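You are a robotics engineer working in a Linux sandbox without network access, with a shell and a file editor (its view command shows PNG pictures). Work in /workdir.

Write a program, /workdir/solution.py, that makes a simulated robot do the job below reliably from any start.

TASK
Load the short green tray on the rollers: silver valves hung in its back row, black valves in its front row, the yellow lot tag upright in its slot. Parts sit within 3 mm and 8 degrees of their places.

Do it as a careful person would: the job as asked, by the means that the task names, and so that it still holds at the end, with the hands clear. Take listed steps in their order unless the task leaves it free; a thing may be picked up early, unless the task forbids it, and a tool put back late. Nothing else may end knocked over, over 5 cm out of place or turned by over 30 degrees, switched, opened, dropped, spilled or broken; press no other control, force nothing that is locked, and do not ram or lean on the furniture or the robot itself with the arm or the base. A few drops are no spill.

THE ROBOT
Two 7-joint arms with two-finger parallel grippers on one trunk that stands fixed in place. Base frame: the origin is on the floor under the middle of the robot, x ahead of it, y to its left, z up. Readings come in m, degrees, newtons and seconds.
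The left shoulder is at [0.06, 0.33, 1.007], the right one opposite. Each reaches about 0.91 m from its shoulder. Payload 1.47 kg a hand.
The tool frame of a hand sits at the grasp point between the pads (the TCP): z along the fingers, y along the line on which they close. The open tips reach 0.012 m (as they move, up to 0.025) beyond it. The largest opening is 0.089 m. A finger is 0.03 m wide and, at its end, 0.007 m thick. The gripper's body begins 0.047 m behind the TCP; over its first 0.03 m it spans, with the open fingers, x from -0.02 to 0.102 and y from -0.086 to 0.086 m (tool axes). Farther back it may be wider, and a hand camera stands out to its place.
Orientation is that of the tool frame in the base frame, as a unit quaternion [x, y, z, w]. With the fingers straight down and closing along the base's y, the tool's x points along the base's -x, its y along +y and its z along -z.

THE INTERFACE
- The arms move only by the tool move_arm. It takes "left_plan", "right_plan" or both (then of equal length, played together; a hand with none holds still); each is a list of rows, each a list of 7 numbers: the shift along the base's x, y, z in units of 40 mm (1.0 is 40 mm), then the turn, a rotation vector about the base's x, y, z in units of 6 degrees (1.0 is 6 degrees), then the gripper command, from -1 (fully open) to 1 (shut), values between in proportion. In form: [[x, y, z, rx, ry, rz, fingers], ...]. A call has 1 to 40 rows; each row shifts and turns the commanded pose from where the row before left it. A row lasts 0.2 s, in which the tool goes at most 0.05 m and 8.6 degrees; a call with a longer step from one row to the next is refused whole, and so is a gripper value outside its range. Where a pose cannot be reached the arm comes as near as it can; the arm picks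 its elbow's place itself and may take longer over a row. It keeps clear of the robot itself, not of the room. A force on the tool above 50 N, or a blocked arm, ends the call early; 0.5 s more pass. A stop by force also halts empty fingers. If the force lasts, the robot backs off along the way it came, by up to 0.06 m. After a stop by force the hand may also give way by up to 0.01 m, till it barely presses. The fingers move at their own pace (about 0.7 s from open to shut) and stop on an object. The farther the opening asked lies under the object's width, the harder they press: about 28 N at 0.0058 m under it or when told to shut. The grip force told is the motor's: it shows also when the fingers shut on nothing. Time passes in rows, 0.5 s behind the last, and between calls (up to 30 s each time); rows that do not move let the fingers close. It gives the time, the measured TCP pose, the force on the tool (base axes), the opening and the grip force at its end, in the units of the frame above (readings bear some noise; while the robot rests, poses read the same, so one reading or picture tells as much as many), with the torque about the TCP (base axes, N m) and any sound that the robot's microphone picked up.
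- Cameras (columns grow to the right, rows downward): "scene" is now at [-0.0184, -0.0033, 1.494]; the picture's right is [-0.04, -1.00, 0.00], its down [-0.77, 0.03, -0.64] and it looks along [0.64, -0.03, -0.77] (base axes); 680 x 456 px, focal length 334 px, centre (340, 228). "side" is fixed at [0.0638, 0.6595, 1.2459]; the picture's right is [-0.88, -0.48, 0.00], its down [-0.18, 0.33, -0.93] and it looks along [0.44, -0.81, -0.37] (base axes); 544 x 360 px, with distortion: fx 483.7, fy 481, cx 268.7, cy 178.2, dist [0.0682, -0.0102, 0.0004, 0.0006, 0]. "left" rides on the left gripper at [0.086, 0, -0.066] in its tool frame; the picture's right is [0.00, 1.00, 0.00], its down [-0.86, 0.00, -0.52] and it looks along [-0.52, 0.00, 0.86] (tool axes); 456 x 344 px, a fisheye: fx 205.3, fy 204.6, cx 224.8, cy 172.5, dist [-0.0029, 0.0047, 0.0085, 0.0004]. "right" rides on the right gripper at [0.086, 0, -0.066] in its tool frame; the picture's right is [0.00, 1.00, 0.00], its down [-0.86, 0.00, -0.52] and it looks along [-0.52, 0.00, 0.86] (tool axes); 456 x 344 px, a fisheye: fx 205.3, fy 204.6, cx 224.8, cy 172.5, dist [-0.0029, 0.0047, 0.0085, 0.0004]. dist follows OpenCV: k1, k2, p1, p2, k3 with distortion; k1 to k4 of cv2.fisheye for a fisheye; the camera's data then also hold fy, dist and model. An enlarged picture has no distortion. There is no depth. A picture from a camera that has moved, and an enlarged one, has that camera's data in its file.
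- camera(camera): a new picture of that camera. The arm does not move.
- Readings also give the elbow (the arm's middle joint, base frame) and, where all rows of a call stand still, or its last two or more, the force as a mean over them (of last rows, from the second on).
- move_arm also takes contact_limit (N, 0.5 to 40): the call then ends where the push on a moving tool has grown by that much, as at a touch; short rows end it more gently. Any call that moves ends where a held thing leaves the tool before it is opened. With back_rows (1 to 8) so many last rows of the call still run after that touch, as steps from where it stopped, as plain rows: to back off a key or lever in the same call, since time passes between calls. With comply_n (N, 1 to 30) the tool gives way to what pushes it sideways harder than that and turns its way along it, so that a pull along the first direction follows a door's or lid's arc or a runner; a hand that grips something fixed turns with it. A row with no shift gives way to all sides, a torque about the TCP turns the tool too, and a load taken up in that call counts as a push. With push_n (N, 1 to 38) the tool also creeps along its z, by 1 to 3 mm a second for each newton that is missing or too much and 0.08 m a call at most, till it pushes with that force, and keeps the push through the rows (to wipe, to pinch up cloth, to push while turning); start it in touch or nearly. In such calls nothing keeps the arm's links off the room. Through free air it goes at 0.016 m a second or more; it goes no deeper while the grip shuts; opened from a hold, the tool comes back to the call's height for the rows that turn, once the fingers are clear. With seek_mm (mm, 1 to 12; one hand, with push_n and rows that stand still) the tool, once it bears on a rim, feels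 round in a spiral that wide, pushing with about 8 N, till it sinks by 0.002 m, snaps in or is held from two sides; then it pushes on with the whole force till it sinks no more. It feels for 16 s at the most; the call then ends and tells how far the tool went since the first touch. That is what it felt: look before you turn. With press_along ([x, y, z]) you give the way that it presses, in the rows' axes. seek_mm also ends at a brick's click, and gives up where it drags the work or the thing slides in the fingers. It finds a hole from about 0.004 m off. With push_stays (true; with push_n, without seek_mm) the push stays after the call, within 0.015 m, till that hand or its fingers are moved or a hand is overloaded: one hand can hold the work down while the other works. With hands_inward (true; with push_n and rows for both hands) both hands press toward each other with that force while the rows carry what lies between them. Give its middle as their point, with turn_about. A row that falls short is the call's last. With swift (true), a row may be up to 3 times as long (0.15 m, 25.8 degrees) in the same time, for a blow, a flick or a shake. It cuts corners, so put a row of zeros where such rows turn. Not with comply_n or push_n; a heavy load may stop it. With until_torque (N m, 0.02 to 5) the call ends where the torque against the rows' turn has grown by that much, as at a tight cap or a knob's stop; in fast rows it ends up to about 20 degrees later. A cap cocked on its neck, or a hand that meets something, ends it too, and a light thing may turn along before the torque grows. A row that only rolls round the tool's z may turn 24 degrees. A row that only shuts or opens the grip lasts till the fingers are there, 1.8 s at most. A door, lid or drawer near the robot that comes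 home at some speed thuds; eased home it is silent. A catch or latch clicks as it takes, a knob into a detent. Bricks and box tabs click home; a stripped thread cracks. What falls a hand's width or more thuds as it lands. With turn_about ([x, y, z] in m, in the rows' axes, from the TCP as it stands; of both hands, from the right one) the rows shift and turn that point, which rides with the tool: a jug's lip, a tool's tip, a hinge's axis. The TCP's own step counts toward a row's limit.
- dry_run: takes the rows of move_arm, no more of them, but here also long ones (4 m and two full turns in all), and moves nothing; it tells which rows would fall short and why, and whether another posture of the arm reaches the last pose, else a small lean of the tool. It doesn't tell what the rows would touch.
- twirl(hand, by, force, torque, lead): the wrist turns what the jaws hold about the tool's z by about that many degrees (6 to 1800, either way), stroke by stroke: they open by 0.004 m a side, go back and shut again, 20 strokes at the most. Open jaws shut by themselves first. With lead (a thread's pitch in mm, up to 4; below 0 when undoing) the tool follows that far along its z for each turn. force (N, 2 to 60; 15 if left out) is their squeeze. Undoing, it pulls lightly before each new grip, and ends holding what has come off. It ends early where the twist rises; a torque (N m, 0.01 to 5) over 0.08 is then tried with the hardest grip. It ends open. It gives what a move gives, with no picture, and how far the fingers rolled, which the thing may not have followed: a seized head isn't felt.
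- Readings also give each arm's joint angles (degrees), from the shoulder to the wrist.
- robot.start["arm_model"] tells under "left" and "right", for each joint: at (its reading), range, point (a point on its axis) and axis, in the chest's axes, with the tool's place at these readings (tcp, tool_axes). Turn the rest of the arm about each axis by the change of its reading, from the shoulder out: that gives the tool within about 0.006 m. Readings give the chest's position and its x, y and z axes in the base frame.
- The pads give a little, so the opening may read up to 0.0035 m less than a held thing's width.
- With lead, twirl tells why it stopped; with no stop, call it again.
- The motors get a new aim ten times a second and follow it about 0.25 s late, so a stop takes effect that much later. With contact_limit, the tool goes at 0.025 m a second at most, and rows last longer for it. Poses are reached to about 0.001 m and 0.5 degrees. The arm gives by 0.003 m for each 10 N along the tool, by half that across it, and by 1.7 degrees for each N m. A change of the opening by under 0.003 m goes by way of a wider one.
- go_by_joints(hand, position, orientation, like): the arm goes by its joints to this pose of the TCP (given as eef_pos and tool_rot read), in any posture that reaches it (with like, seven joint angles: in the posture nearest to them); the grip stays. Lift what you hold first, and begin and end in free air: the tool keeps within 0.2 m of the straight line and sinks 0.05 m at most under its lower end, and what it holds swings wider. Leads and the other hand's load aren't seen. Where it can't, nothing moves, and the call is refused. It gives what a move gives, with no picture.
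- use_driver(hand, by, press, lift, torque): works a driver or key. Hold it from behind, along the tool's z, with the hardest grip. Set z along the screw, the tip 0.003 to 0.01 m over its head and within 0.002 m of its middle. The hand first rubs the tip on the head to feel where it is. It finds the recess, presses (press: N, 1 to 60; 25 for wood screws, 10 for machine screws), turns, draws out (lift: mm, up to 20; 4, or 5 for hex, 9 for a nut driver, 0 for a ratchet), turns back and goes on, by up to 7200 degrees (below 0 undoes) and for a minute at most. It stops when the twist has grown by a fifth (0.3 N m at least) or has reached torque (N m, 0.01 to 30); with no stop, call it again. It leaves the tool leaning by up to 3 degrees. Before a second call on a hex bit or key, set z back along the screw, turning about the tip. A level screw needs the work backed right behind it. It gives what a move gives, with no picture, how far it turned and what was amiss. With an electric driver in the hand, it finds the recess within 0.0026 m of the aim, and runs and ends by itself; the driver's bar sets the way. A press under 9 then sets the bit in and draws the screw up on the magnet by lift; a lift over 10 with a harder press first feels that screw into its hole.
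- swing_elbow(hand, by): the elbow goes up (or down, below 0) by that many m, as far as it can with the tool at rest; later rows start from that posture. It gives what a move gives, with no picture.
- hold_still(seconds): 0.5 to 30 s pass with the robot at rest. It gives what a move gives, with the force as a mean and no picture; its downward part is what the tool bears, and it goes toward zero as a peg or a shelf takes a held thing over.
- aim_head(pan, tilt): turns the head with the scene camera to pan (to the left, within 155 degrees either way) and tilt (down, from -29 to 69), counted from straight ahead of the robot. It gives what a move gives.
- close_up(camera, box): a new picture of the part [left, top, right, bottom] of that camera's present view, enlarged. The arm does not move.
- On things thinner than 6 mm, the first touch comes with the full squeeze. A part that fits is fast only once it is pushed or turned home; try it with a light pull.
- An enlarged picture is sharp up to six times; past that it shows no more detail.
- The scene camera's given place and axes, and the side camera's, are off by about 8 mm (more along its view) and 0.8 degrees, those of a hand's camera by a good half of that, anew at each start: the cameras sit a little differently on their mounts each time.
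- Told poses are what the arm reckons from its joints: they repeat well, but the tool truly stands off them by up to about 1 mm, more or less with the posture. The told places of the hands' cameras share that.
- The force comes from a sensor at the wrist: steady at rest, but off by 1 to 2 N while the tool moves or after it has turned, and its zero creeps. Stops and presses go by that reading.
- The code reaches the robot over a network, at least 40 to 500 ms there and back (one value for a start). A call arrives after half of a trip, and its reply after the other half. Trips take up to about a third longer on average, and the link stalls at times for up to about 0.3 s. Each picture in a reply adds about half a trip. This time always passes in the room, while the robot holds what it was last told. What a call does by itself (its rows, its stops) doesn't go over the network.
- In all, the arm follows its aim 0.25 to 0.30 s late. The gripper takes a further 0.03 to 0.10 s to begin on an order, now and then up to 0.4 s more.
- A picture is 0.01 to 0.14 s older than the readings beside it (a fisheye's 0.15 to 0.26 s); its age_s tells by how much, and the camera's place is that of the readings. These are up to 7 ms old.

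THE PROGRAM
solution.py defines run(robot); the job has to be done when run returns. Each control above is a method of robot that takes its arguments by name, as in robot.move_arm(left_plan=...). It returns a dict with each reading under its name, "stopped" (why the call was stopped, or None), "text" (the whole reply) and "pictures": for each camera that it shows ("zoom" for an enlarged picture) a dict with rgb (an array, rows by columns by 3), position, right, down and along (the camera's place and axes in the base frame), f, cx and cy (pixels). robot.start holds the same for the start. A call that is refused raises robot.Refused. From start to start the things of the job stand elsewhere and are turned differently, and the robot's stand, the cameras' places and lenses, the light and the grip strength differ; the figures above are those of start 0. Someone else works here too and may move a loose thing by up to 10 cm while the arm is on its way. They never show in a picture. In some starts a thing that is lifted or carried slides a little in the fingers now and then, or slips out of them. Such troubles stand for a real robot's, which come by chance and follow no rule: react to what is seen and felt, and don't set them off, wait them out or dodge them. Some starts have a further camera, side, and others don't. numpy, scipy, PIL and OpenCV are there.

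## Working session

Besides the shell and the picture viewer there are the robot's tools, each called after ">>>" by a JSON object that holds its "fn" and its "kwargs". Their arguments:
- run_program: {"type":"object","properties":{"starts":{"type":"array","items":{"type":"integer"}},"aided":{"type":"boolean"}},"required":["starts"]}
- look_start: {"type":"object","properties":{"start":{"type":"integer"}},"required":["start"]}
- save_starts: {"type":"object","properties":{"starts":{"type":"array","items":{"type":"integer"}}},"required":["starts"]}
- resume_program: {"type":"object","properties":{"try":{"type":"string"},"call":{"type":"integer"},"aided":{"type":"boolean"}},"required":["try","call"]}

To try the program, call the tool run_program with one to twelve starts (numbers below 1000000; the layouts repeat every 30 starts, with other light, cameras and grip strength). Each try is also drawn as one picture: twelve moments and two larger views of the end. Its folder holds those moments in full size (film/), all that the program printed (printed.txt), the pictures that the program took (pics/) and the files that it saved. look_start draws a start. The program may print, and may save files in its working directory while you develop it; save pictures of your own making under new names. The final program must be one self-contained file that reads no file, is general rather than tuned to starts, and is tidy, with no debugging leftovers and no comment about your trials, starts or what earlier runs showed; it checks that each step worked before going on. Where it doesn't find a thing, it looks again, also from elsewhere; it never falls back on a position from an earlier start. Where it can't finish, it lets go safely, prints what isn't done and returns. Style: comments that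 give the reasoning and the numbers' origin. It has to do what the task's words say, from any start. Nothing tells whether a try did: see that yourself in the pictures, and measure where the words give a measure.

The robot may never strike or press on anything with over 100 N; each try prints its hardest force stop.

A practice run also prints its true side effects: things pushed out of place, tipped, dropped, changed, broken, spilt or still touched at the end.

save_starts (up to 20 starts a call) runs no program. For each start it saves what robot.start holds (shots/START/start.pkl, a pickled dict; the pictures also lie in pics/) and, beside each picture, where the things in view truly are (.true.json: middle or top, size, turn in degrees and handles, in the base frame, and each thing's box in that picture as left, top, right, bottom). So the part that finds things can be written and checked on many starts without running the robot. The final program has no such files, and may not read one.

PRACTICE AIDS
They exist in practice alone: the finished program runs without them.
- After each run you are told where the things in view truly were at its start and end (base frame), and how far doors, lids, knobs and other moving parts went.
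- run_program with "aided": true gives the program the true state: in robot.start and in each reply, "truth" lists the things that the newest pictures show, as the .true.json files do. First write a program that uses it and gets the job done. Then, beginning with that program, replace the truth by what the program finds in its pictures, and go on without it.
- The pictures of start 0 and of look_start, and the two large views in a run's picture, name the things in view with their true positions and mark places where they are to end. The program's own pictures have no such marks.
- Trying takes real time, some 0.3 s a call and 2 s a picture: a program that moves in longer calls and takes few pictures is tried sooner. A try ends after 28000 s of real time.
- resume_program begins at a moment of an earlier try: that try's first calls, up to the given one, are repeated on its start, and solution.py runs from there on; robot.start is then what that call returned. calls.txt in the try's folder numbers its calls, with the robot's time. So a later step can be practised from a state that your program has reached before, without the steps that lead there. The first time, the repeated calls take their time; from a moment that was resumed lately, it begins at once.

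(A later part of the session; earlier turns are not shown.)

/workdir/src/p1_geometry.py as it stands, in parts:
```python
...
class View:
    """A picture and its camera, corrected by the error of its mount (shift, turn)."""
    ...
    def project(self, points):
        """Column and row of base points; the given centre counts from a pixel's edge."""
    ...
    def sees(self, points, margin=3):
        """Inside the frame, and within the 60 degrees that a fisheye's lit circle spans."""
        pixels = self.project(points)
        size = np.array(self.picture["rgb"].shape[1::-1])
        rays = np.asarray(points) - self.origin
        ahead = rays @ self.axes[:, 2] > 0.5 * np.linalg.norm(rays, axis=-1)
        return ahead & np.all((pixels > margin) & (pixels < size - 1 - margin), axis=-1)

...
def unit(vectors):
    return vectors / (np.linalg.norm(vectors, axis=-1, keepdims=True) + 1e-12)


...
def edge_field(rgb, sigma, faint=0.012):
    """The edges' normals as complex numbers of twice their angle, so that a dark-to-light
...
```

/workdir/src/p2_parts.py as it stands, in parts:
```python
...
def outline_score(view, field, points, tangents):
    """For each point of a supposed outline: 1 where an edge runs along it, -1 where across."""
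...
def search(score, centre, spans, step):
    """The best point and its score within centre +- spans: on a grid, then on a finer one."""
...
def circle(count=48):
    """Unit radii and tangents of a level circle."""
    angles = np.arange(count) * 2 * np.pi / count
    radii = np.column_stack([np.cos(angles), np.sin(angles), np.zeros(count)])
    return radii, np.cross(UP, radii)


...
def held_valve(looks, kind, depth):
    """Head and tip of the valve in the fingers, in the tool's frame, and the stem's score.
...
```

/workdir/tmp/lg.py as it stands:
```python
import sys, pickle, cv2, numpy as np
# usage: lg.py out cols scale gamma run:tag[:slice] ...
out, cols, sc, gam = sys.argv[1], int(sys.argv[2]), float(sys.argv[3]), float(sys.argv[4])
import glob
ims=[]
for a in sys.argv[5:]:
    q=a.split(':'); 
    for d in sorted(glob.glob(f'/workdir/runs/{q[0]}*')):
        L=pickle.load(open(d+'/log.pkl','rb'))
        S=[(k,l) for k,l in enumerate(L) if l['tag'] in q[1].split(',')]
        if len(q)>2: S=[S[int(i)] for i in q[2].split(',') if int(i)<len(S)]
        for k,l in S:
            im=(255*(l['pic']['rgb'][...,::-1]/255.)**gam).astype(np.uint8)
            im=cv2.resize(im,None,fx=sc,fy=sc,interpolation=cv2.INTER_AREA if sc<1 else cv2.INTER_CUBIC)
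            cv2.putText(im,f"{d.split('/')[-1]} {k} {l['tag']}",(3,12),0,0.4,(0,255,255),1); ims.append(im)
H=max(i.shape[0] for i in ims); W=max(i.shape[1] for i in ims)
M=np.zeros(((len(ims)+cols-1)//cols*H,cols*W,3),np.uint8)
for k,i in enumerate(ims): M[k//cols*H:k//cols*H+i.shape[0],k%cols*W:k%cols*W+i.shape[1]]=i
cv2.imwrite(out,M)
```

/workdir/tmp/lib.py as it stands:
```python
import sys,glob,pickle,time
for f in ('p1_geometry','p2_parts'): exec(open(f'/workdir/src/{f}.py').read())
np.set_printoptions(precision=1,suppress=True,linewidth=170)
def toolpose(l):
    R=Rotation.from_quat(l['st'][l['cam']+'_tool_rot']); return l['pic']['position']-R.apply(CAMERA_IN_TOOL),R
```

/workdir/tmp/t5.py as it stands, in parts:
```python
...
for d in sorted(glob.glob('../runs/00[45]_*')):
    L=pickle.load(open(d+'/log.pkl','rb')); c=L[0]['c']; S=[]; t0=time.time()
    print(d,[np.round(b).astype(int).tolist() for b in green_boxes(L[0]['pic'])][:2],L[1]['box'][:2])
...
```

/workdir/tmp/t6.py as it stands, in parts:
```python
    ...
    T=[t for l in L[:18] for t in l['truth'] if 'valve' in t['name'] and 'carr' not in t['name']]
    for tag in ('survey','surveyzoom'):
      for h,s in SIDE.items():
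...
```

View /workdir/tmp/a.png

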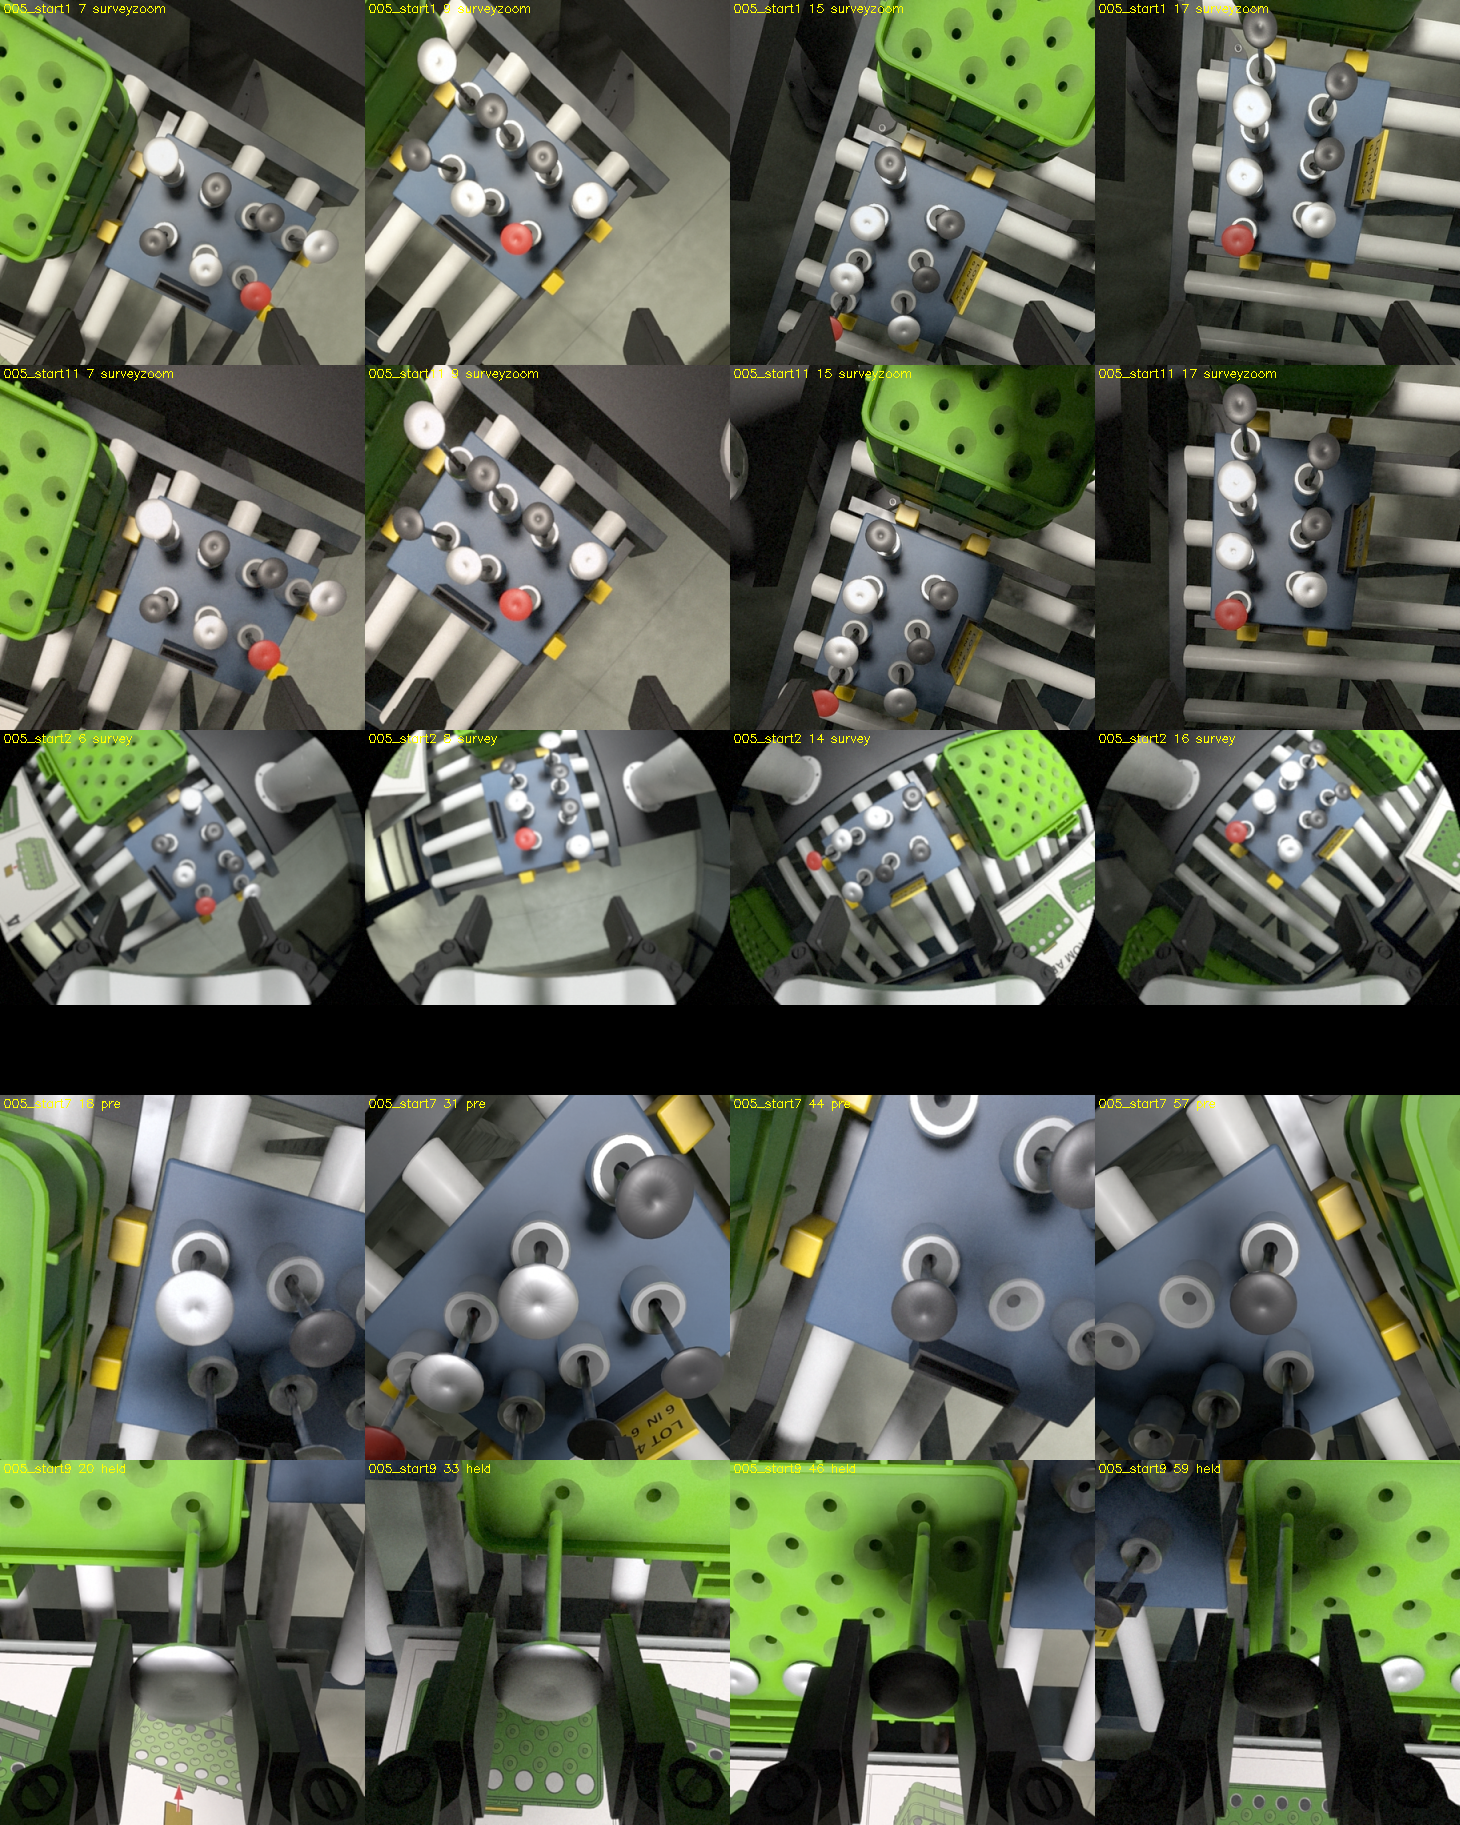

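```bash
cd /workdir/tmp; cat > t7.py <<'E'
from lib import *
from scipy.optimize import minimize
M=pickle.load(open('cal.pkl','rb'))
radii,tang=circle(64)
for d in list(M)[:5]:
    L=pickle.load(open(d+'/log.pkl','rb')); tray,mounts=M[d]
    T={ (t['name'],tuple(np.round(t['centre'],3))):t for l in L[:18] for t in l['truth'] if 'valve' in t['name'] and 'carr' not in t['name']}
    if d==list(M)[0]: print([ (t['name'],t['size'],t['centre'],t['tilt']) for t in T.values()][:5])
    out={}
    for t in T.values():
        h='left' if t['centre'][1]>tray.centre[1] else 'right'
        V=[View(l['pic'],mounts[h]) for l in L if l['tag']=='surveyzoom' and l['cam']==h]
        V+=[View(l['pic'],mounts[h]) for l in L if l['tag']=='pre' and np.linalg.norm(l['head'][:2]-t['centre'][:2])<0.01]
        g=np.array([t['centre'][0],t['centre'][1]-0.0022,0.880])
        V=[v for v in V if v.sees(g,30)]
        if len(V)<2: continue
        F=[edge_field(v.picture['rgb'],1.2,0.1) for v in V]
        def sc(X):
            o=g+X[:,None,:3]+X[:,3,None,None]*radii
            return np.mean([outline_score(v,f,o,tang).mean(-1) for v,f in zip(V,F)],axis=0)
        x,s=search(sc,[0,0,0,0.013],[0.004,0.004,0.008,0.003],0.001)
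        out.setdefault((t['name'][0],h),[]).append(np.r_[x*1000,s*10])
    for k in sorted(out): print(d[8:],k,len(out[k]),np.mean(out[k],0),np.std(out[k],0))
E
python t7.py
```

```text
[('silver inlet valve', [0.03, 0.03, 0.096], [0.482, 0.277, 0.834], 3), ('black exhaust valve', [0.025, 0.025, 0.096], [0.482, 0.225, 0.834], 3), ('black exhaust valve', [0.025, 0.025, 0.096], [0.482, 0.173, 0.834], 3), ('silver inlet valve', [0.03, 0.03, 0.096], [0.482, 0.121, 0.834], 3), ('silver inlet valve', [0.03, 0.03, 0.096], [0.547, 0.199, 0.834], 3)]
004_start0 ('b', 'left') 3 [ 1.9  0.2  1.8 12.2  4.8] [0.1 0.  0.1 0.  0.1]
004_start0 ('b', 'right') 3 [ 1.3 -0.2  1.2 12.2  6.1] [0.1 0.  0.4 0.  0.2]
004_start0 ('r', 'left') 1 [ 2.5  0.  -1.5 13.7  6.5] [0. 0. 0. 0. 0.]
004_start0 ('r', 'right') 1 [ 0.8 -0.2  1.2 13.5  5. ] [0. 0. 0. 0. 0.]
004_start0 ('s', 'left') 3 [ 2.4  0.2  1.3 14.7  6.3] [0.3 0.1 0.8 0.1 0.3]
004_start0 ('s', 'right') 3 [ 1.5 -0.2  1.1 14.6  5.8] [0.2 0.2 0.8 0.1 0.5]
005_start1 ('b', 'left') 3 [ 2.   0.7  0.4 12.2  5.3] [0.2 0.1 0.4 0.2 0.2]
005_start1 ('b', 'right') 3 [ 2.3  0.2  0.1 12.4  6. ] [0.  0.  0.5 0.1 0.4]
005_start1 ('r', 'left') 1 [ 2.   0.8 -0.5 13.7  6.2] [0. 0. 0. 0. 0.]
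005_start1 ('r', 'right') 1 [ 2.3  0.2 -0.8 13.5  4.2] [0. 0. 0. 0. 0.]
005_start1 ('s', 'left') 3 [ 2.1  0.8 -0.5 14.8  6.3] [0.1 0.  0.5 0.1 0.3]
005_start1 ('s', 'right') 3 [ 2.7  0.2 -0.1 14.6  5.5] [0.1 0.  0.1 0.1 0.5]
005_start11 ('b', 'left') 3 [ 2.2  1.  -0.6 12.2  5. ] [0.5 0.5 1.4 0.  0.1]
005_start11 ('b', 'right') 3 [ 2.8  0.8  0.2 12.2  5.5] [0.2 0.2 0.4 0.  0.6]
005_start11 ('r', 'left') 1 [ 1.5  1.8 -2.  13.7  6.3] [0. 0. 0. 0. 0.]
005_start11 ('r', 'right') 1 [ 4.2  0.8  0.  13.5  5. ] [0. 0. 0. 0. 0.]
005_start11 ('s', 'left') 3 [ 2.5  0.8 -0.7 14.8  5.7] [0.4 0.2 1.  0.  0.7]
005_start11 ('s', 'right') 3 [ 3.7  0.8 -1.6 14.7  5.4] [0.1 0.4 1.  0.1 0.3]
005_start2 ('b', 'left') 3 [ 1.   1.1  1.9 12.2  5.1] [0.2 0.2 0.5 0.  0.2]
005_start2 ('b', 'right') 3 [ 1.3  0.2  2.  12.2  5.1] [0.3 0.2 0.  0.1 0.6]
005_start2 ('r', 'left') 1 [ 1.2  1.   0.2 13.7  5.7] [0. 0. 0. 0. 0.]
005_start2 ('s', 'left') 3 [ 1.5  1.   1.6 14.8  4.9] [0.2 0.4 0.7 0.2 0.4]
005_start2 ('s', 'right') 3 [ 1.8  0.2  0.3 14.8  5.6] [0.3 0.1 0.9 0.2 0.1]
005_start3 ('b', 'left') 3 [ 1.2  0.2  0.2 12.1  4.5] [0.4 0.2 0.5 0.1 0.2]
005_start3 ('b', 'right') 3 [ 1.6  1.8  0.8 12.2  6.1] [0.1 0.2 0.1 0.  0.3]
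005_start3 ('r', 'left') 1 [ 0.5  0.5  0.  13.7  5.9] [0. 0. 0. 0. 0.]
005_start3 ('r', 'right') 1 [ 2.3  1.2 -0.5 13.2  5.8] [0. 0. 0. 0. 0.]
005_start3 ('s', 'left') 3 [ 1.1  0.3  0.2 14.7  5.9] [0.1 0.3 0.9 0.1 0.4]
005_start3 ('s', 'right') 3 [ 2.   1.2 -0.2 14.5  5.5] [0.2 0.  0.7 0.2 0.6]
```

```bash
cd /workdir/tmp; cat t5.out | grep -v scene | cut -c1-200 | head -40; for s in 1 2 7; do grep -h '^IN\|^HELD' ../runs/005_start$s/printed.txt | cut -c1-110 | awk 'NR%3!=1' | head -12; done
```

```text
../runs/004_start0 [[277, 161, 450, 289], [518, 110, 701, 284]] [np.float64(275.31900638682384), np.float64(156.02011514985142)]
   [(36, 30, 2), (36, 34, 3), (18, 18, 3), (29, 24, 3), (36, 29, 2), (36, 33, 3), (19, 19, 3), (26, 22, 2)]
   [-0.7 -0.4 -1.2] -0.2 [(array([-2.5,  1.5,  0.5]), array([ 0.8, -0.2,  0.1])), (array([-0.1, -2.3, -0.8]), array([ 0.2, -0.2, -0.1]))] 0.18 4.3
      left [-0.3 -0.6 -1.5] [-3.2  0.7  0.4] [ 0.5 -0.   0.1]
      right [-1.3 -0.2 -1.2] [-1.  -2.4 -0.8] [ 0.2  0.1 -0.2]
../runs/005_start1 [[257, 153, 415, 278], [436, 55, 712, 240]] [np.float64(241.91519471155232), np.float64(146.890699143456)]
   [(36, 30, 9), (35, 32, 10), (19, 19, 10), (31, 28, 9), (36, 29, 9), (35, 32, 9), (18, 18, 10), (25, 25, 10)]
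   [ 0.2  0.2 -1.4] 0.08 [(array([ 4.7,  0.5, -7.8]), array([-0.2,  0.1, -0.1])), (array([-7.8,  4.1, -4.8]), array([-0.2,  0.6,  0.1]))] 0.19 4.3
      left [-0.2  0.8 -0.9] [ 5.1  1.9 -7.8] [ 0.2  0.1 -0. ]
      right [ 0.6 -0.3 -1.4] [-6.7  5.  -4.7] [-0.1  0.3  0. ]
../runs/005_start11 [[270, 166, 363, 270], [438, 56, 712, 238]] [np.float64(249.37754972627044), np.float64(149.20249910514698)]
   [(29, 29, 6), (27, 29, 6), (18, 18, 5), (24, 25, 5), (33, 31, 6), (30, 31, 6), (27, 26, 6), (22, 24, 5)]
   [ 0.2  1.1 -2.7] 0.58 [(array([ 2.7,  0.7, -0.9]), array([-0. ,  0.9, -0. ])), (array([ 1.8, -3. , -4. ]), array([-0.3,  0.2, -0.4]))] 0.21 4.3
      left [-0.3  0.9 -3.7] [ 3.  -0.9 -0.6] [-0.3  0.7  0.1]
      right [ 0.8  0.4 -1.4] [ 2.1 -0.8 -4.6] [-0.   0.2 -0.8]
../runs/005_start2 [[259, 154, 430, 284], [540, 144, 698, 343]] [np.float64(255.10905722620095), np.float64(159.04700506013114)]
   [(36, 32, 8), (36, 35, 9), (19, 19, 10), (30, 28, 9), (35, 30, 6), (36, 33, 6), (17, 17, 6), (29, 24, 6)]
   [-1.1  0.5 -0.3] 0.25 [(array([-2.3,  3.3, -7.6]), array([ 0.4, -0.1, -0.6])), (array([1.2, 2.9, 2.6]), array([-0.4, -0.1,  0.4]))] 0.21 4.0
      left [-1.6  0.7  0.1] [-2.4  3.9 -7.8] [ 0.5 -0.2 -0.2]
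      right [-1.   0.3 -0.5] [1.9 2.9 2.7] [-0.5 -0.2  0.2]
../runs/005_start3 [[277, 172, 372, 279], [453, 67, 710, 249]] [np.float64(254.4605523464358), np.float64(156.36618634539104)]
   [(28, 27, 14), (32, 32, 15), (20, 20, 15), (26, 24, 13), (32, 28, 3), (27, 29, 3), (29, 27, 4), (22, 23, 2)]
   [-0.7  0.7 -2.1] 0.32 [(array([ -2.7,   3.8, -10.6]), array([ 0.8, -0.5, -0.7])), (array([ 2.7, -1.7, -0.6]), array([ 0.3,  0.1, -0.6]))] 0.21 4.1
      left [-1.3  0.4 -2.7] [ -2.4   2.3 -10.6] [ 0.6 -0.6 -0.5]
      right [ 0.2  0.8 -2. ] [ 3.6 -1.1 -0.4] [ 0.3 -0.  -0.6]
../runs/005_start7 [[260, 144, 450, 285], [536, 82, 699, 281]] [np.float64(256.4637129134621), np.float64(151.12284315318004)]
   [(36, 31, 6), (36, 34, 7), (19, 19, 7), (31, 26, 7), (36, 29, 4), (36, 34, 4), (18, 18, 5), (31, 25, 4)]
   [-0.2  0.4 -1.5] -0.08 [(array([-3.8, -3.6, -2.6]), array([ 0.1, -0.2, -0. ])), (array([ 3.6, -2.9, -1.5]), array([-0.3,  0.2, -0.1]))] 0.18 4.0
      left [ 0.1  1.  -1.4] [-4.  -2.4 -2.3] [0.4 0.  0.1]
      right [-0.6 -0.4 -0.7] [ 3.5 -0.8 -1.5] [ 0.3  0.1 -0.3]
../runs/005_start9 [[263, 159, 429, 286], [541, 150, 698, 339]] [np.float64(258.6662191584424), np.float64(156.97854034151146)]
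   [(36, 30, 3), (36, 33, 2), (18, 18, 4), (28, 23, 4), (36, 29, 3), (36, 33, 3), (17, 17, 4), (28, 23, 4)]
   [-0.3  0.1 -1.1] 0.09 [(array([-0.2,  2. ,  4.8]), array([ 0.6,  0. , -0.6])), (array([-0.5,  3.5,  4.9]), array([ 0.8,  0. , -0.7]))] 0.22 3.9
      left [-0.  -0.7 -1.8] [-0.4 -0.1  4.7] [ 0.  -0.1 -0.7]
      right [-0.5  1.1 -1.3] [-0.5  1.4  4.5] [ 0.3  0.2 -0.8]
HELD silver inlet valve [-0.4  1.4 60.8] tilt 3 gap 0.0292
IN [('silver', array([  1.,  -1., -44.]), 1)]
HELD silver inlet valve [-0.5  2.9 61.1] tilt 2 gap 0.0296
IN [('silver', array([  1.,  -1., -44.]), 1)]
HELD silver inlet valve [-0.5  2.2 61.3] tilt 3 gap 0.0292
IN [('silver', array([ -0.,  -2., -44.]), 2)]
HELD silver inlet valve [ 2.7  0.2 61.5] tilt 1 gap 0.0296
IN [('silver', array([ -0.,   1., -44.]), 1)]
HELD silver inlet valve [ 2.6  0.4 60.7] tilt 1 gap 0.0296
IN [('silver', array([ -0.,   1., -44.]), 2)]
HELD silver inlet valve [ 2.3  0.1 61.5] tilt 2 gap 0.0296
IN [('silver', array([ -0.,  -1., -44.]), 1)]
HELD silver inlet valve [-2.5  2.4 61.1] tilt 3 gap 0.0292
IN [('silver', array([  1.,   2., -44.]), 1)]
HELD silver inlet valve [-1.9  1.8 60.7] tilt 2 gap 0.0296
IN [('silver', array([ -0.,   0., -44.]), 1)]
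HELD silver inlet valve [-3.2  1.5 61.6] tilt 2 gap 0.0296
IN [('silver', array([  2.,   1., -44.]), 1)]
HELD silver inlet valve [ 0.7  1.9 61.1] tilt 2 gap 0.0296
IN [('silver', array([  1.,  -1., -44.]), 1)]
HELD silver inlet valve [ 0.2 -0.  64.7] tilt 3 gap 0.0292
IN [('silver', array([  2.,  -1., -44.]), 2)]
HELD silver inlet valve [ 1.1  0.9 60.7] tilt 2 gap 0.0296
IN [('silver', array([  1.,  -0., -44.]), 1)]
HELD silver inlet valve [ 0.6  2.7 61.7] tilt 3 gap 0.0297
IN [('silver', array([ -0.,   3., -44.]), 0)]
HELD silver inlet valve [-1.9  1.7 61.3] tilt 3 gap 0.029
IN [('silver', array([  2.,  -1., -44.]), 1)]
HELD silver inlet valve [-2.3  2.6 62.2] tilt 2 gap 0.0297
IN [('silver', array([  1.,   0., -44.]), 1)]
HELD silver inlet valve [ 0.6  1.2 61.4] tilt 3 gap 0.0297
IN [('silver', array([  2.,  -0., -44.]), 2)]
HELD silver inlet valve [ 0.6  0.4 61.7] tilt 3 gap 0.029
IN [('silver', array([  2.,  -0., -44.]), 2)]
HELD silver inlet valve [ 0.1 -0.  61.6] tilt 3 gap 0.0297
IN [('silver', array([  1.,   0., -44.]), 1)]
```

```bash
cd /workdir/tmp; cat > t8.py <<'E'
from lib import *
M=pickle.load(open('cal.pkl','rb')); ims=[]; A=[]
for d in M:
    if d.endswith(('start3','start11')): continue
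    L=pickle.load(open(d+'/log.pkl','rb')); tray,mounts=M[d]
    for k,l in enumerate(L):
        if l['tag']=='held':
            ls=[L[k-1],l] if L[k-1]['tag']=='lifted' else [l]
            looks=[(View(q['pic'],mounts[q['cam']]),*toolpose(q)) for q in ls]
            t0=time.time(); head,tip,sc=held_valve(looks,l['kind'],0.013)
            tcp,R=toolpose(l)
            t=[t for t in l['truth'] if t['centre'][2]>0.9 and np.linalg.norm(t['centre']-tcp)<0.12][0]
            e=R.inv().apply(t['centre']-tcp)-(head+tip)/2
            tilt=np.degrees(np.arccos(-unit(R.apply(tip-head))[2]))
            print(d[8:],k,l['cam'][0],l['kind'][0],head*1000,tip*1000,np.array(sc)*10,'err',e*1000,round(tilt,1),t['tilt'],round(time.time()-t0,1))
            A.append(e)
            for v,tcp,R in looks:
                im=(255*(v.picture['rgb'][...,::-1]/255.)**0.7).astype(np.uint8).copy()
                for p in [tcp+R.apply(tip)]+list(tcp+R.apply(head)+circle(16)[0]*HEAD_RADIUS[l['kind']]):
                    cv2.circle(im,tuple(np.round(v.project(p)).astype(int)),2,(0,0,255),-1)
                ims.append(im[20:360,140:320])
pickle.dump(ims,open('ims.pkl','wb'))
S=ims[-48:]
cv2.imwrite('a.png',np.vstack([np.hstack(S[i:i+12]) for i in range(0,48,12)]))
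E
python t8.py
```

```text
004_start0 19 l s [-1.1 -0.8 13.5] [  9.6   4.7 108.8] [ 4.3  8.9 16.6] err [-4.5  0.7 -1.1] 7.8 3 0.5
004_start0 22 l s [-5.5  0.6 20.2] [  6.7   1.8 115.5] [ 4.9  9.1 16.2] err [-1.8 -0.3 -3.3] 9.2 3 0.2
004_start0 25 l s [-1.8  0.5 11. ] [  9.    4.  106.3] [ 4.9  8.8 12.7] err [-5.8  0.2  2.6] 8.4 2 0.2
004_start0 28 r s [-4.1  0.2 16.5] [  3.5   0.3 112.2] [ 5.7  8.9 13.5] err [ 2.1 -0.1 -3.7] 2.6 2 0.2
004_start0 31 r s [-3.  -0.1 16.9] [  3.6  -0.4 112.6] [ 7.2  8.1 14.9] err [ 2.2  0.2 -3.3] 2.0 2 0.2
004_start0 34 r s [-3.1  0.  16. ] [  3.2  -1.1 111.8] [ 6.8  8.7 16.5] err [ 1.7  0.7 -3. ] 2.4 2 0.2
004_start0 37 l b [-3.1  0.5 13.1] [  0.3   4.1 109. ] [ 5.2  9.2 14.7] err [ 0.8 -0.1 -0.2] 3.2 2 0.2
004_start0 40 l b [-1.8  0.  14.2] [  0.2   4.9 110.1] [ 6.1  9.1 14.6] err [ 0.5 -0.  -0.7] 2.8 3 0.2
004_start0 43 l b [-5.4  0.6 16.9] [  7.    4.2 112. ] [ 5.6  8.6 14.9] err [-2.5 -0.3 -3.3] 9.5 2 0.2
004_start0 46 r b [-4.1  0.1 16.5] [ -4.8   0.2 112.5] [ 5.4  8.5 12.2] err [ 6.1  0.8 -3.4] 3.1 2 0.2
004_start0 49 r b [-4.2  0.2 16.6] [  3.2   0.5 112.3] [ 7.1  8.4 14.5] err [ 2.9  0.8 -4.6] 3.0 2 0.2
004_start0 52 r b [-4.6  0.1 17.1] [  2.6   0.5 112.9] [ 6.9  7.5 10.6] err [ 2.7  0.6 -4.4] 2.2 2 0.2
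005_start1 20 l s [-5.  -0.4 17.1] [ -7.9   3.6 113. ] [4.1 9.2 9.1] err [ 5.9 -0.2 -3.8] 1.5 3 0.5
005_start1 24 l s [-4.2 -0.4 16.7] [ -2.    5.4 112.5] [ 4.9  9.1 16.5] err [ 2.6  0.1 -3.2] 2.5 2 0.4
005_start1 29 l s [-4.2 -0.4 17.5] [ -2.3   5.3 113.3] [ 5.   9.3 10. ] err [ 2.7 -0.9 -4.2] 3.0 3 0.3
005_start1 33 r s [-3.   0.  16.6] [  3.6   1.2 112.4] [ 6.1  9.4 12. ] err [ 1.8 -0.9 -3.2] 1.2 1 0.4
005_start1 37 r s [-2.3  0.  15.7] [  3.2   0.3 111.6] [ 6.6  9.  10.2] err [ 2.1 -0.4 -2.9] 1.0 1 0.3
005_start1 42 r s [-2.9  0.1 16.9] [ -1.4   0.5 112.9] [6.1 8.5 5.6] err [ 4.5 -0.7 -3.6] 2.0 2 0.3
005_start1 46 l b [-4.8 -0.5 18.5] [ -0.7   4.6 114.3] [ 5.9  8.5 14.3] err [ 2.8 -0.2 -4.6] 3.7 3 0.3
005_start1 50 l b [-4.5 -0.4 17.6] [ -7.4   4.1 113.5] [ 5.9  8.3 13.8] err [ 5.8  0.6 -3.8] 1.2 2 0.3
005_start1 55 l b [-4.1 -0.4 17.1] [ -1.1   4.5 112.9] [ 6.2  7.5 10.7] err [ 2.7 -0.  -3.8] 3.1 3 0.4
005_start1 59 r b [-4.1  0.1 16.7] [  2.6   0.4 112.5] [ 6.1  9.  14.6] err [ 2.2 -0.5 -4.5] 2.5 2 0.3
005_start1 63 r b [-3.8  0.1 17.2] [  3.2   1.3 113. ] [ 6.3  8.3 10.8] err [ 2.3 -0.7 -4.3] 2.0 2 0.3
005_start1 68 r b [-2.9  0.1 16.6] [  3.9   0.6 112.4] [6.7 7.7 8.6] err [ 2.9 -0.1 -4.5] 1.7 1 0.3
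005_start2 20 l s [-4.6  0.2 15. ] [ -1.2   7.5 110.6] [ 3.6  9.3 16.2] err [ 0.7 -1.5 -1.5] 4.4 3 0.3
005_start2 24 l s [-4.2  0.6 15.6] [ -3.6   5.4 111.5] [ 5.9  9.1 13. ] err [ 1.9 -0.9 -2.8] 2.7 2 0.3
005_start2 29 l s [-2.6  0.1 13.7] [ -4.6   4.6 109.6] [ 5.5  9.3 12.7] err [ 0.3 -0.6 -0. ] 2.2 2 0.3
005_start2 33 r s [-4.8 -0.2 16.1] [  2.    2.9 111.9] [ 5.9  8.8 10.1] err [ 2.1 -0.  -2.6] 3.1 2 0.3
005_start2 37 r s [-3.5  0.  15.7] [  3.    1.7 111.5] [3.1 8.9 6.9] err [ 0.2 -1.3  1.2] 2.5 3 0.3
005_start2 42 r s [-2.8  0.2 14.2] [  2.9   2.2 110. ] [6.6 9.3 9.3] err [ 1.  -0.6 -1.2] 2.1 2 0.3
005_start2 46 l b [-4.1  0.4 16. ] [ -2.4   4.1 111.9] [ 6.6  9.  18.6] err [ 1.8 -1.2 -2.2] 3.0 2 0.3
005_start2 50 l b [-3.   0.1 12.4] [ -2.2   6.2 108.2] [ 5.5  8.5 15.9] err [ 0.  -0.6  0.6] 3.3 3 0.3
005_start2 55 l b [-4.4  0.6 15.1] [ -4.4   5.5 111. ] [ 6.7  8.9 12.7] err [ 0.3 -1.2 -1.8] 3.2 2 0.5
005_start2 59 r b [-4.4  0.1 16.7] [  1.4   3.3 112.5] [ 6.   8.7 13.5] err [ 1.5 -0.2 -3.4] 3.0 2 0.3
005_start2 63 r b [-4.9  0.5 17.1] [ -5.6   2.4 113.1] [ 5.4  7.9 11.1] err [ 5.5 -0.3 -3.6] 2.1 2 0.4
005_start2 68 r b [-3.4  0.4 14.9] [ -4.7   1.1 110.9] [ 4.8  8.5 10.3] err [ 4.9 -0.6 -1.6] 3.2 3 0.4
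005_start7 20 l s [-2.8  0.1 16.7] [  0.7   5.8 112.5] [ 4.3  8.5 12.8] err [ 1.6 -0.5 -3.1] 2.7 3 0.3
005_start7 24 l s [-4.5  0.2 16. ] [ -2.6   4.6 111.9] [ 4.1  8.9 15.7] err [ 1.6 -1.  -2.5] 2.7 3 0.3
005_start7 29 l s [-3.6  0.  16.7] [ -4.    5.5 112.6] [ 5.7  9.3 12.2] err [ 1.6 -0.5 -2.5] 2.0 2 0.3
005_start7 33 r s [-2.6  0.4 15.9] [  2.6   0.5 111.7] [ 6.7  9.5 13.1] err [ 0.6  0.3 -2.3] 2.6 3 0.3
005_start7 37 r s [-2.9  0.2 15.7] [  1.8  -0.4 111.6] [ 6.1  8.8 13.5] err [ 1.3  0.2 -1.8] 2.3 3 0.3
005_start7 42 r s [-3.6  0.2 16.1] [ -3.8  -0.4 112.1] [6.2 8.9 7.9] err [ 3.9 -0.5 -2.5] 3.3 3 0.4
005_start7 46 l b [-2.5 -0.6 14.2] [ -0.1   5.8 110.1] [ 4.3  8.4 20.1] err [-0.2 -0.5 -0.6] 2.7 2 0.4
005_start7 50 l b [-5.2  0.2 17.5] [ -1.4   6.  113.2] [ 4.9  7.6 15.3] err [ 2.4 -1.  -4.5] 3.7 2 0.4
005_start7 55 l b [-4.5  0.4 16.5] [ -2.2   4.7 112.4] [ 5.9  8.9 14.4] err [ 1.7 -0.9 -3.3] 3.4 3 0.4
005_start7 59 r b [-4.2  0.1 17.8] [  1.5   0.1 113.6] [ 5.6  9.1 19.3] err [ 2.3  0.5 -4.2] 3.1 3 0.4
005_start7 63 r b [-4.2  0.2 17. ] [ -7.1  -1.  112.9] [5.9 8.3 8. ] err [ 5.8  0.1 -3.5] 4.6 3 0.4
005_start7 68 r b [-3.5  0.1 15.9] [  2.   -1.2 111.7] [ 6.   8.2 10.8] err [ 0.7  0.4 -3.3] 3.0 3 0.4
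005_start9 20 l s [-4.9  0.6 17.1] [ -1.3   5.3 112.9] [ 4.4  9.3 17.6] err [ 2.5  0.  -3.3] 3.8 2 0.4
005_start9 24 l s [-4.5  0.9 16.4] [ -2.8   4.5 112.3] [ 5.9  9.  12.7] err [ 2.8  0.3 -4.2] 3.4 2 0.3
005_start9 29 l s [-5.   1.  16.9] [ -5.2   5.1 112.8] [ 5.7  9.5 14.5] err [ 3.6 -0.4 -4.1] 2.8 2 0.3
005_start9 33 r s [-5.1  0.2 16.5] [  2.4   3.4 112.2] [ 4.7  8.8 13. ] err [ 3.1 -0.2 -3.5] 3.4 2 0.3
005_start9 37 r s [-3.5  0.2 19. ] [  2.5   0.9 114.8] [ 4.2  9.  12.3] err [ 2.9 -1.  -2.9] 2.6 2 0.3
005_start9 42 r s [-4.1  0.1 16.6] [ -4.5   1.2 112.6] [6.1 8.8 9.8] err [ 6.9 -0.9 -3.2] 2.6 2 0.3
005_start9 46 l b [-4.8  0.8 16.6] [ -2.6   5.3 112.5] [ 6.3  9.2 20.9] err [ 3.4 -0.  -3. ] 3.3 2 0.3
005_start9 50 l b [-5.1  0.8 16.7] [ -3.2   5.2 112.6] [ 6.5  9.1 16.5] err [ 3.2  0.4 -4. ] 3.4 2 0.4
005_start9 55 l b [-5.   0.9 16.4] [ -3.9   6.2 112.2] [ 6.3  9.2 14.3] err [ 3.2  0.3 -4. ] 3.9 3 0.3
005_start9 59 r b [-1.   0.9 13.2] [  3.1   3.7 109.1] [ 3.7  9.  13.7] err [-0.5 -0.5  0.3] 2.0 2 0.3
005_start9 63 r b [-3.6  0.  13. ] [  3.6   2.1 108.7] [ 3.5  8.4 11.4] err [ 0.3 -0.9  0.7] 3.5 3 0.3
005_start9 68 r b [-2.3  0.  11.4] [  4.5   1.3 107.1] [ 4.5  7.7 11.6] err [-0.1 -0.7  2.2] 2.9 2 0.4
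```

View /workdir/tmp/a.png

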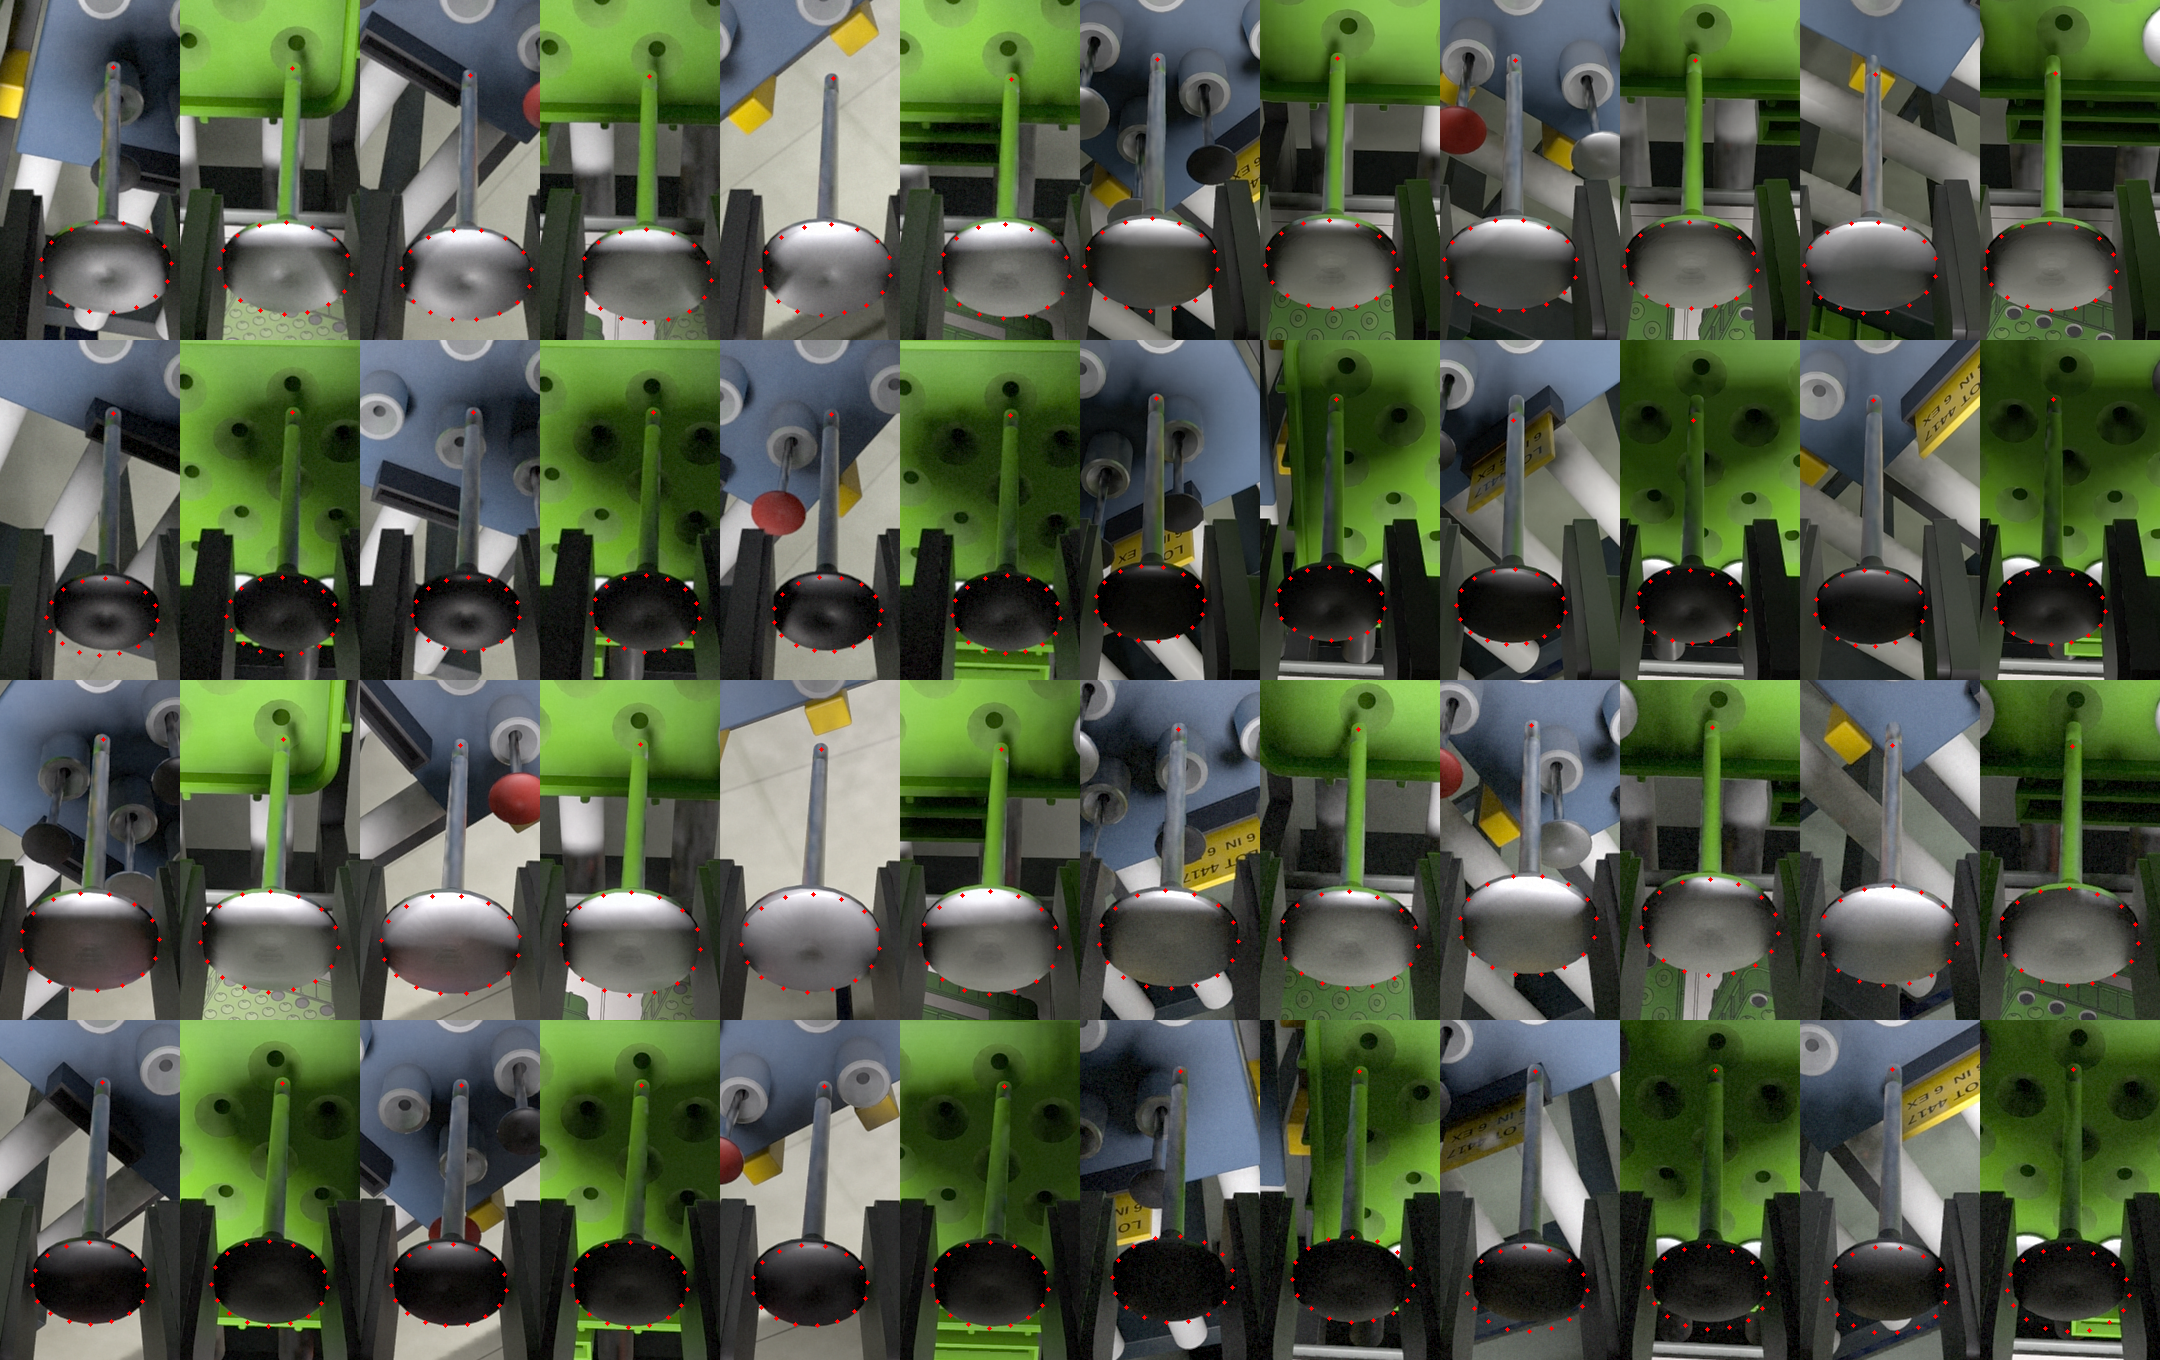

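```bash
cd /workdir/tmp; python lg.py a.png 6 0.7 0.7 005_start2:tagpre,tagpre2,tagheld,tagin,tagafter,end 005_start7:tagpre,tagpre2,tagheld,tagin,tagafter,end 005_start9:after:0,2,5,6,8,11 >/dev/null; grep -h -i "HELD yellow\|insert" ../runs/005_start[1279]/printed.txt | grep -A1 "HELD yellow" | cut -c1-250; python - <<'E'
import pickle
for s in range(12):
    import json,glob
    f=glob.glob(f'/workdir/shots/{s}/pics/*scene.true.json')[0]
    T=json.load(open(f)); T=T if isinstance(T,list) else T.get('things',T)
    st=pickle.load(open(f'/workdir/shots/{s}/start.pkl','rb'))
    print(s,[t['centre'] for t in T if 'tray' in t['name']], st['left_eef_pos'],st['right_eef_pos'],[int(x) for x in st['left_joint angles']],[int(x) for x in st['right_joint angles']])
E
```

```text
HELD yellow lot tag [ 1.1 -0.5 40.6] tilt 0 gap 0.004
insert err 27.3 right t 349.7 [ 0.5282 -0.1373  0.9423] [-89.8   0.1   0.2] F [0.3, 0.3, 0.5] gap 0.004 25.2 j [ 62  11 -42 111   8  61 -74] stopped in row 12 (right hand): the force on the tool changed by as much as was asked; the []
--
HELD yellow lot tag [-1.8  0.1 40.8] tilt 0 gap 0.004
insert err 28.1 right t 282.3 [0.4274 0.063  0.9431] [-90.    0.2   0. ] F [0.2, 0.1, 0.7] gap 0.004 26.1 j [ 40  14   8 103  -2  63 -42] stopped in row 11 (right hand): the force on the tool changed by as much as was asked; the []
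--
HELD yellow lot tag [-2.7  0.  40.3] tilt 0 gap 0.004
insert err 28.2 right t 310.8 [ 0.4278 -0.0378  0.9432] [-90.    0.2  -0.2] F [-0.3, 0.1, 0.6] gap 0.004 26.2 j [ 44   2  -6 119   0  59 -52] stopped in row 11 (right hand): the force on the tool changed by as much as was asked; the []
--
HELD yellow lot tag [-2.   0.2 43.7] tilt 0 gap 0.004
insert err 30.9 right t 355.4 [0.477  0.0637 0.9459] [-90.3  -0.1   0.2] F [0.0, 0.2, 0.2] gap 0.004 26.2 j [ 43  21   0  94   0  66 -46] stopped in row 11 (right hand): the force on the tool changed by as much as was asked; the []
0 [[0.537, -0.087, 0.835]] [0.3888, 0.0431, 1.1003] [0.3207, -0.2248, 1.1443] [43, -7, -2, 103, 0, 84, -138] [63, -40, -24, 118, -15, 99, -137]
1 [[0.437, -0.137, 0.835]] [0.3917, -0.0152, 1.1308] [0.3381, -0.3159, 1.1566] [35, 1, 11, 88, 0, 90, -133] [70, -50, -33, 114, -26, 108, -141]
2 [[0.338, 0.063, 0.835]] [0.3521, 0.1705, 1.1891] [0.3671, -0.1356, 1.1289] [54, -24, -17, 102, -7, 101, -143] [61, -23, -22, 111, -8, 90, -139]
3 [[0.388, -0.137, 0.835]] [0.3906, 0.0226, 1.17] [0.3985, -0.4887, 1.1818] [36, -1, 6, 85, 0, 96, -137] [-79, -22, 39, 97, 14, 100, 140]
4 [[0.537, -0.037, 0.835]] [0.3683, 0.135, 1.1218] [0.3985, -0.2353, 1.0933] [54, -22, -16, 112, -6, 88, -141] [77, -37, -42, 118, -24, 91, -139]
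5 [[0.488, 0.013, 0.835]] [0.3732, 0.1178, 1.0847] [0.3394, -0.1963, 1.1868] [40, -19, -4, 117, -1, 82, -144] [67, -32, -25, 105, -13, 103, -137]
6 [[0.437, -0.137, 0.835]] [0.4621, 0.0267, 1.1286] [0.3353, -0.3191, 1.1461] [23, 6, 15, 82, -1, 91, -141] [72, -53, -33, 116, -28, 108, -139]
7 [[0.337, -0.037, 0.835]] [0.3859, 0.0673, 1.1298] [0.3806, -0.2636, 1.126] [36, -10, 2, 101, 0, 89, -141] [75, -41, -39, 115, -25, 98, -139]
8 [[0.388, 0.063, 0.835]] [0.3393, 0.1945, 1.186] [0.366, -0.1384, 1.0849] [62, -30, -22, 105, -11, 102, -139] [59, -24, -21, 119, -8, 83, -139]
9 [[0.388, 0.063, 0.835]] [0.3575, 0.1603, 1.1204] [0.3657, -0.1406, 1.0828] [53, -26, -17, 115, -7, 89, -142] [57, -24, -19, 120, -8, 83, -140]
10 [[0.387, -0.137, 0.835]] [0.3915, -0.009, 1.1433] [0.3395, -0.4345, 1.1586] [38, 1, 7, 86, 0, 92, -134] [-65, -37, 26, 113, 16, 100, 139]
11 [[0.388, -0.137, 0.835]] [0.391, -0.0253, 1.1611] [0.383, -0.402, 1.147] [39, 4, 8, 79, 0, 96, -132] [-63, -33, 32, 111, 17, 97, 147]
```

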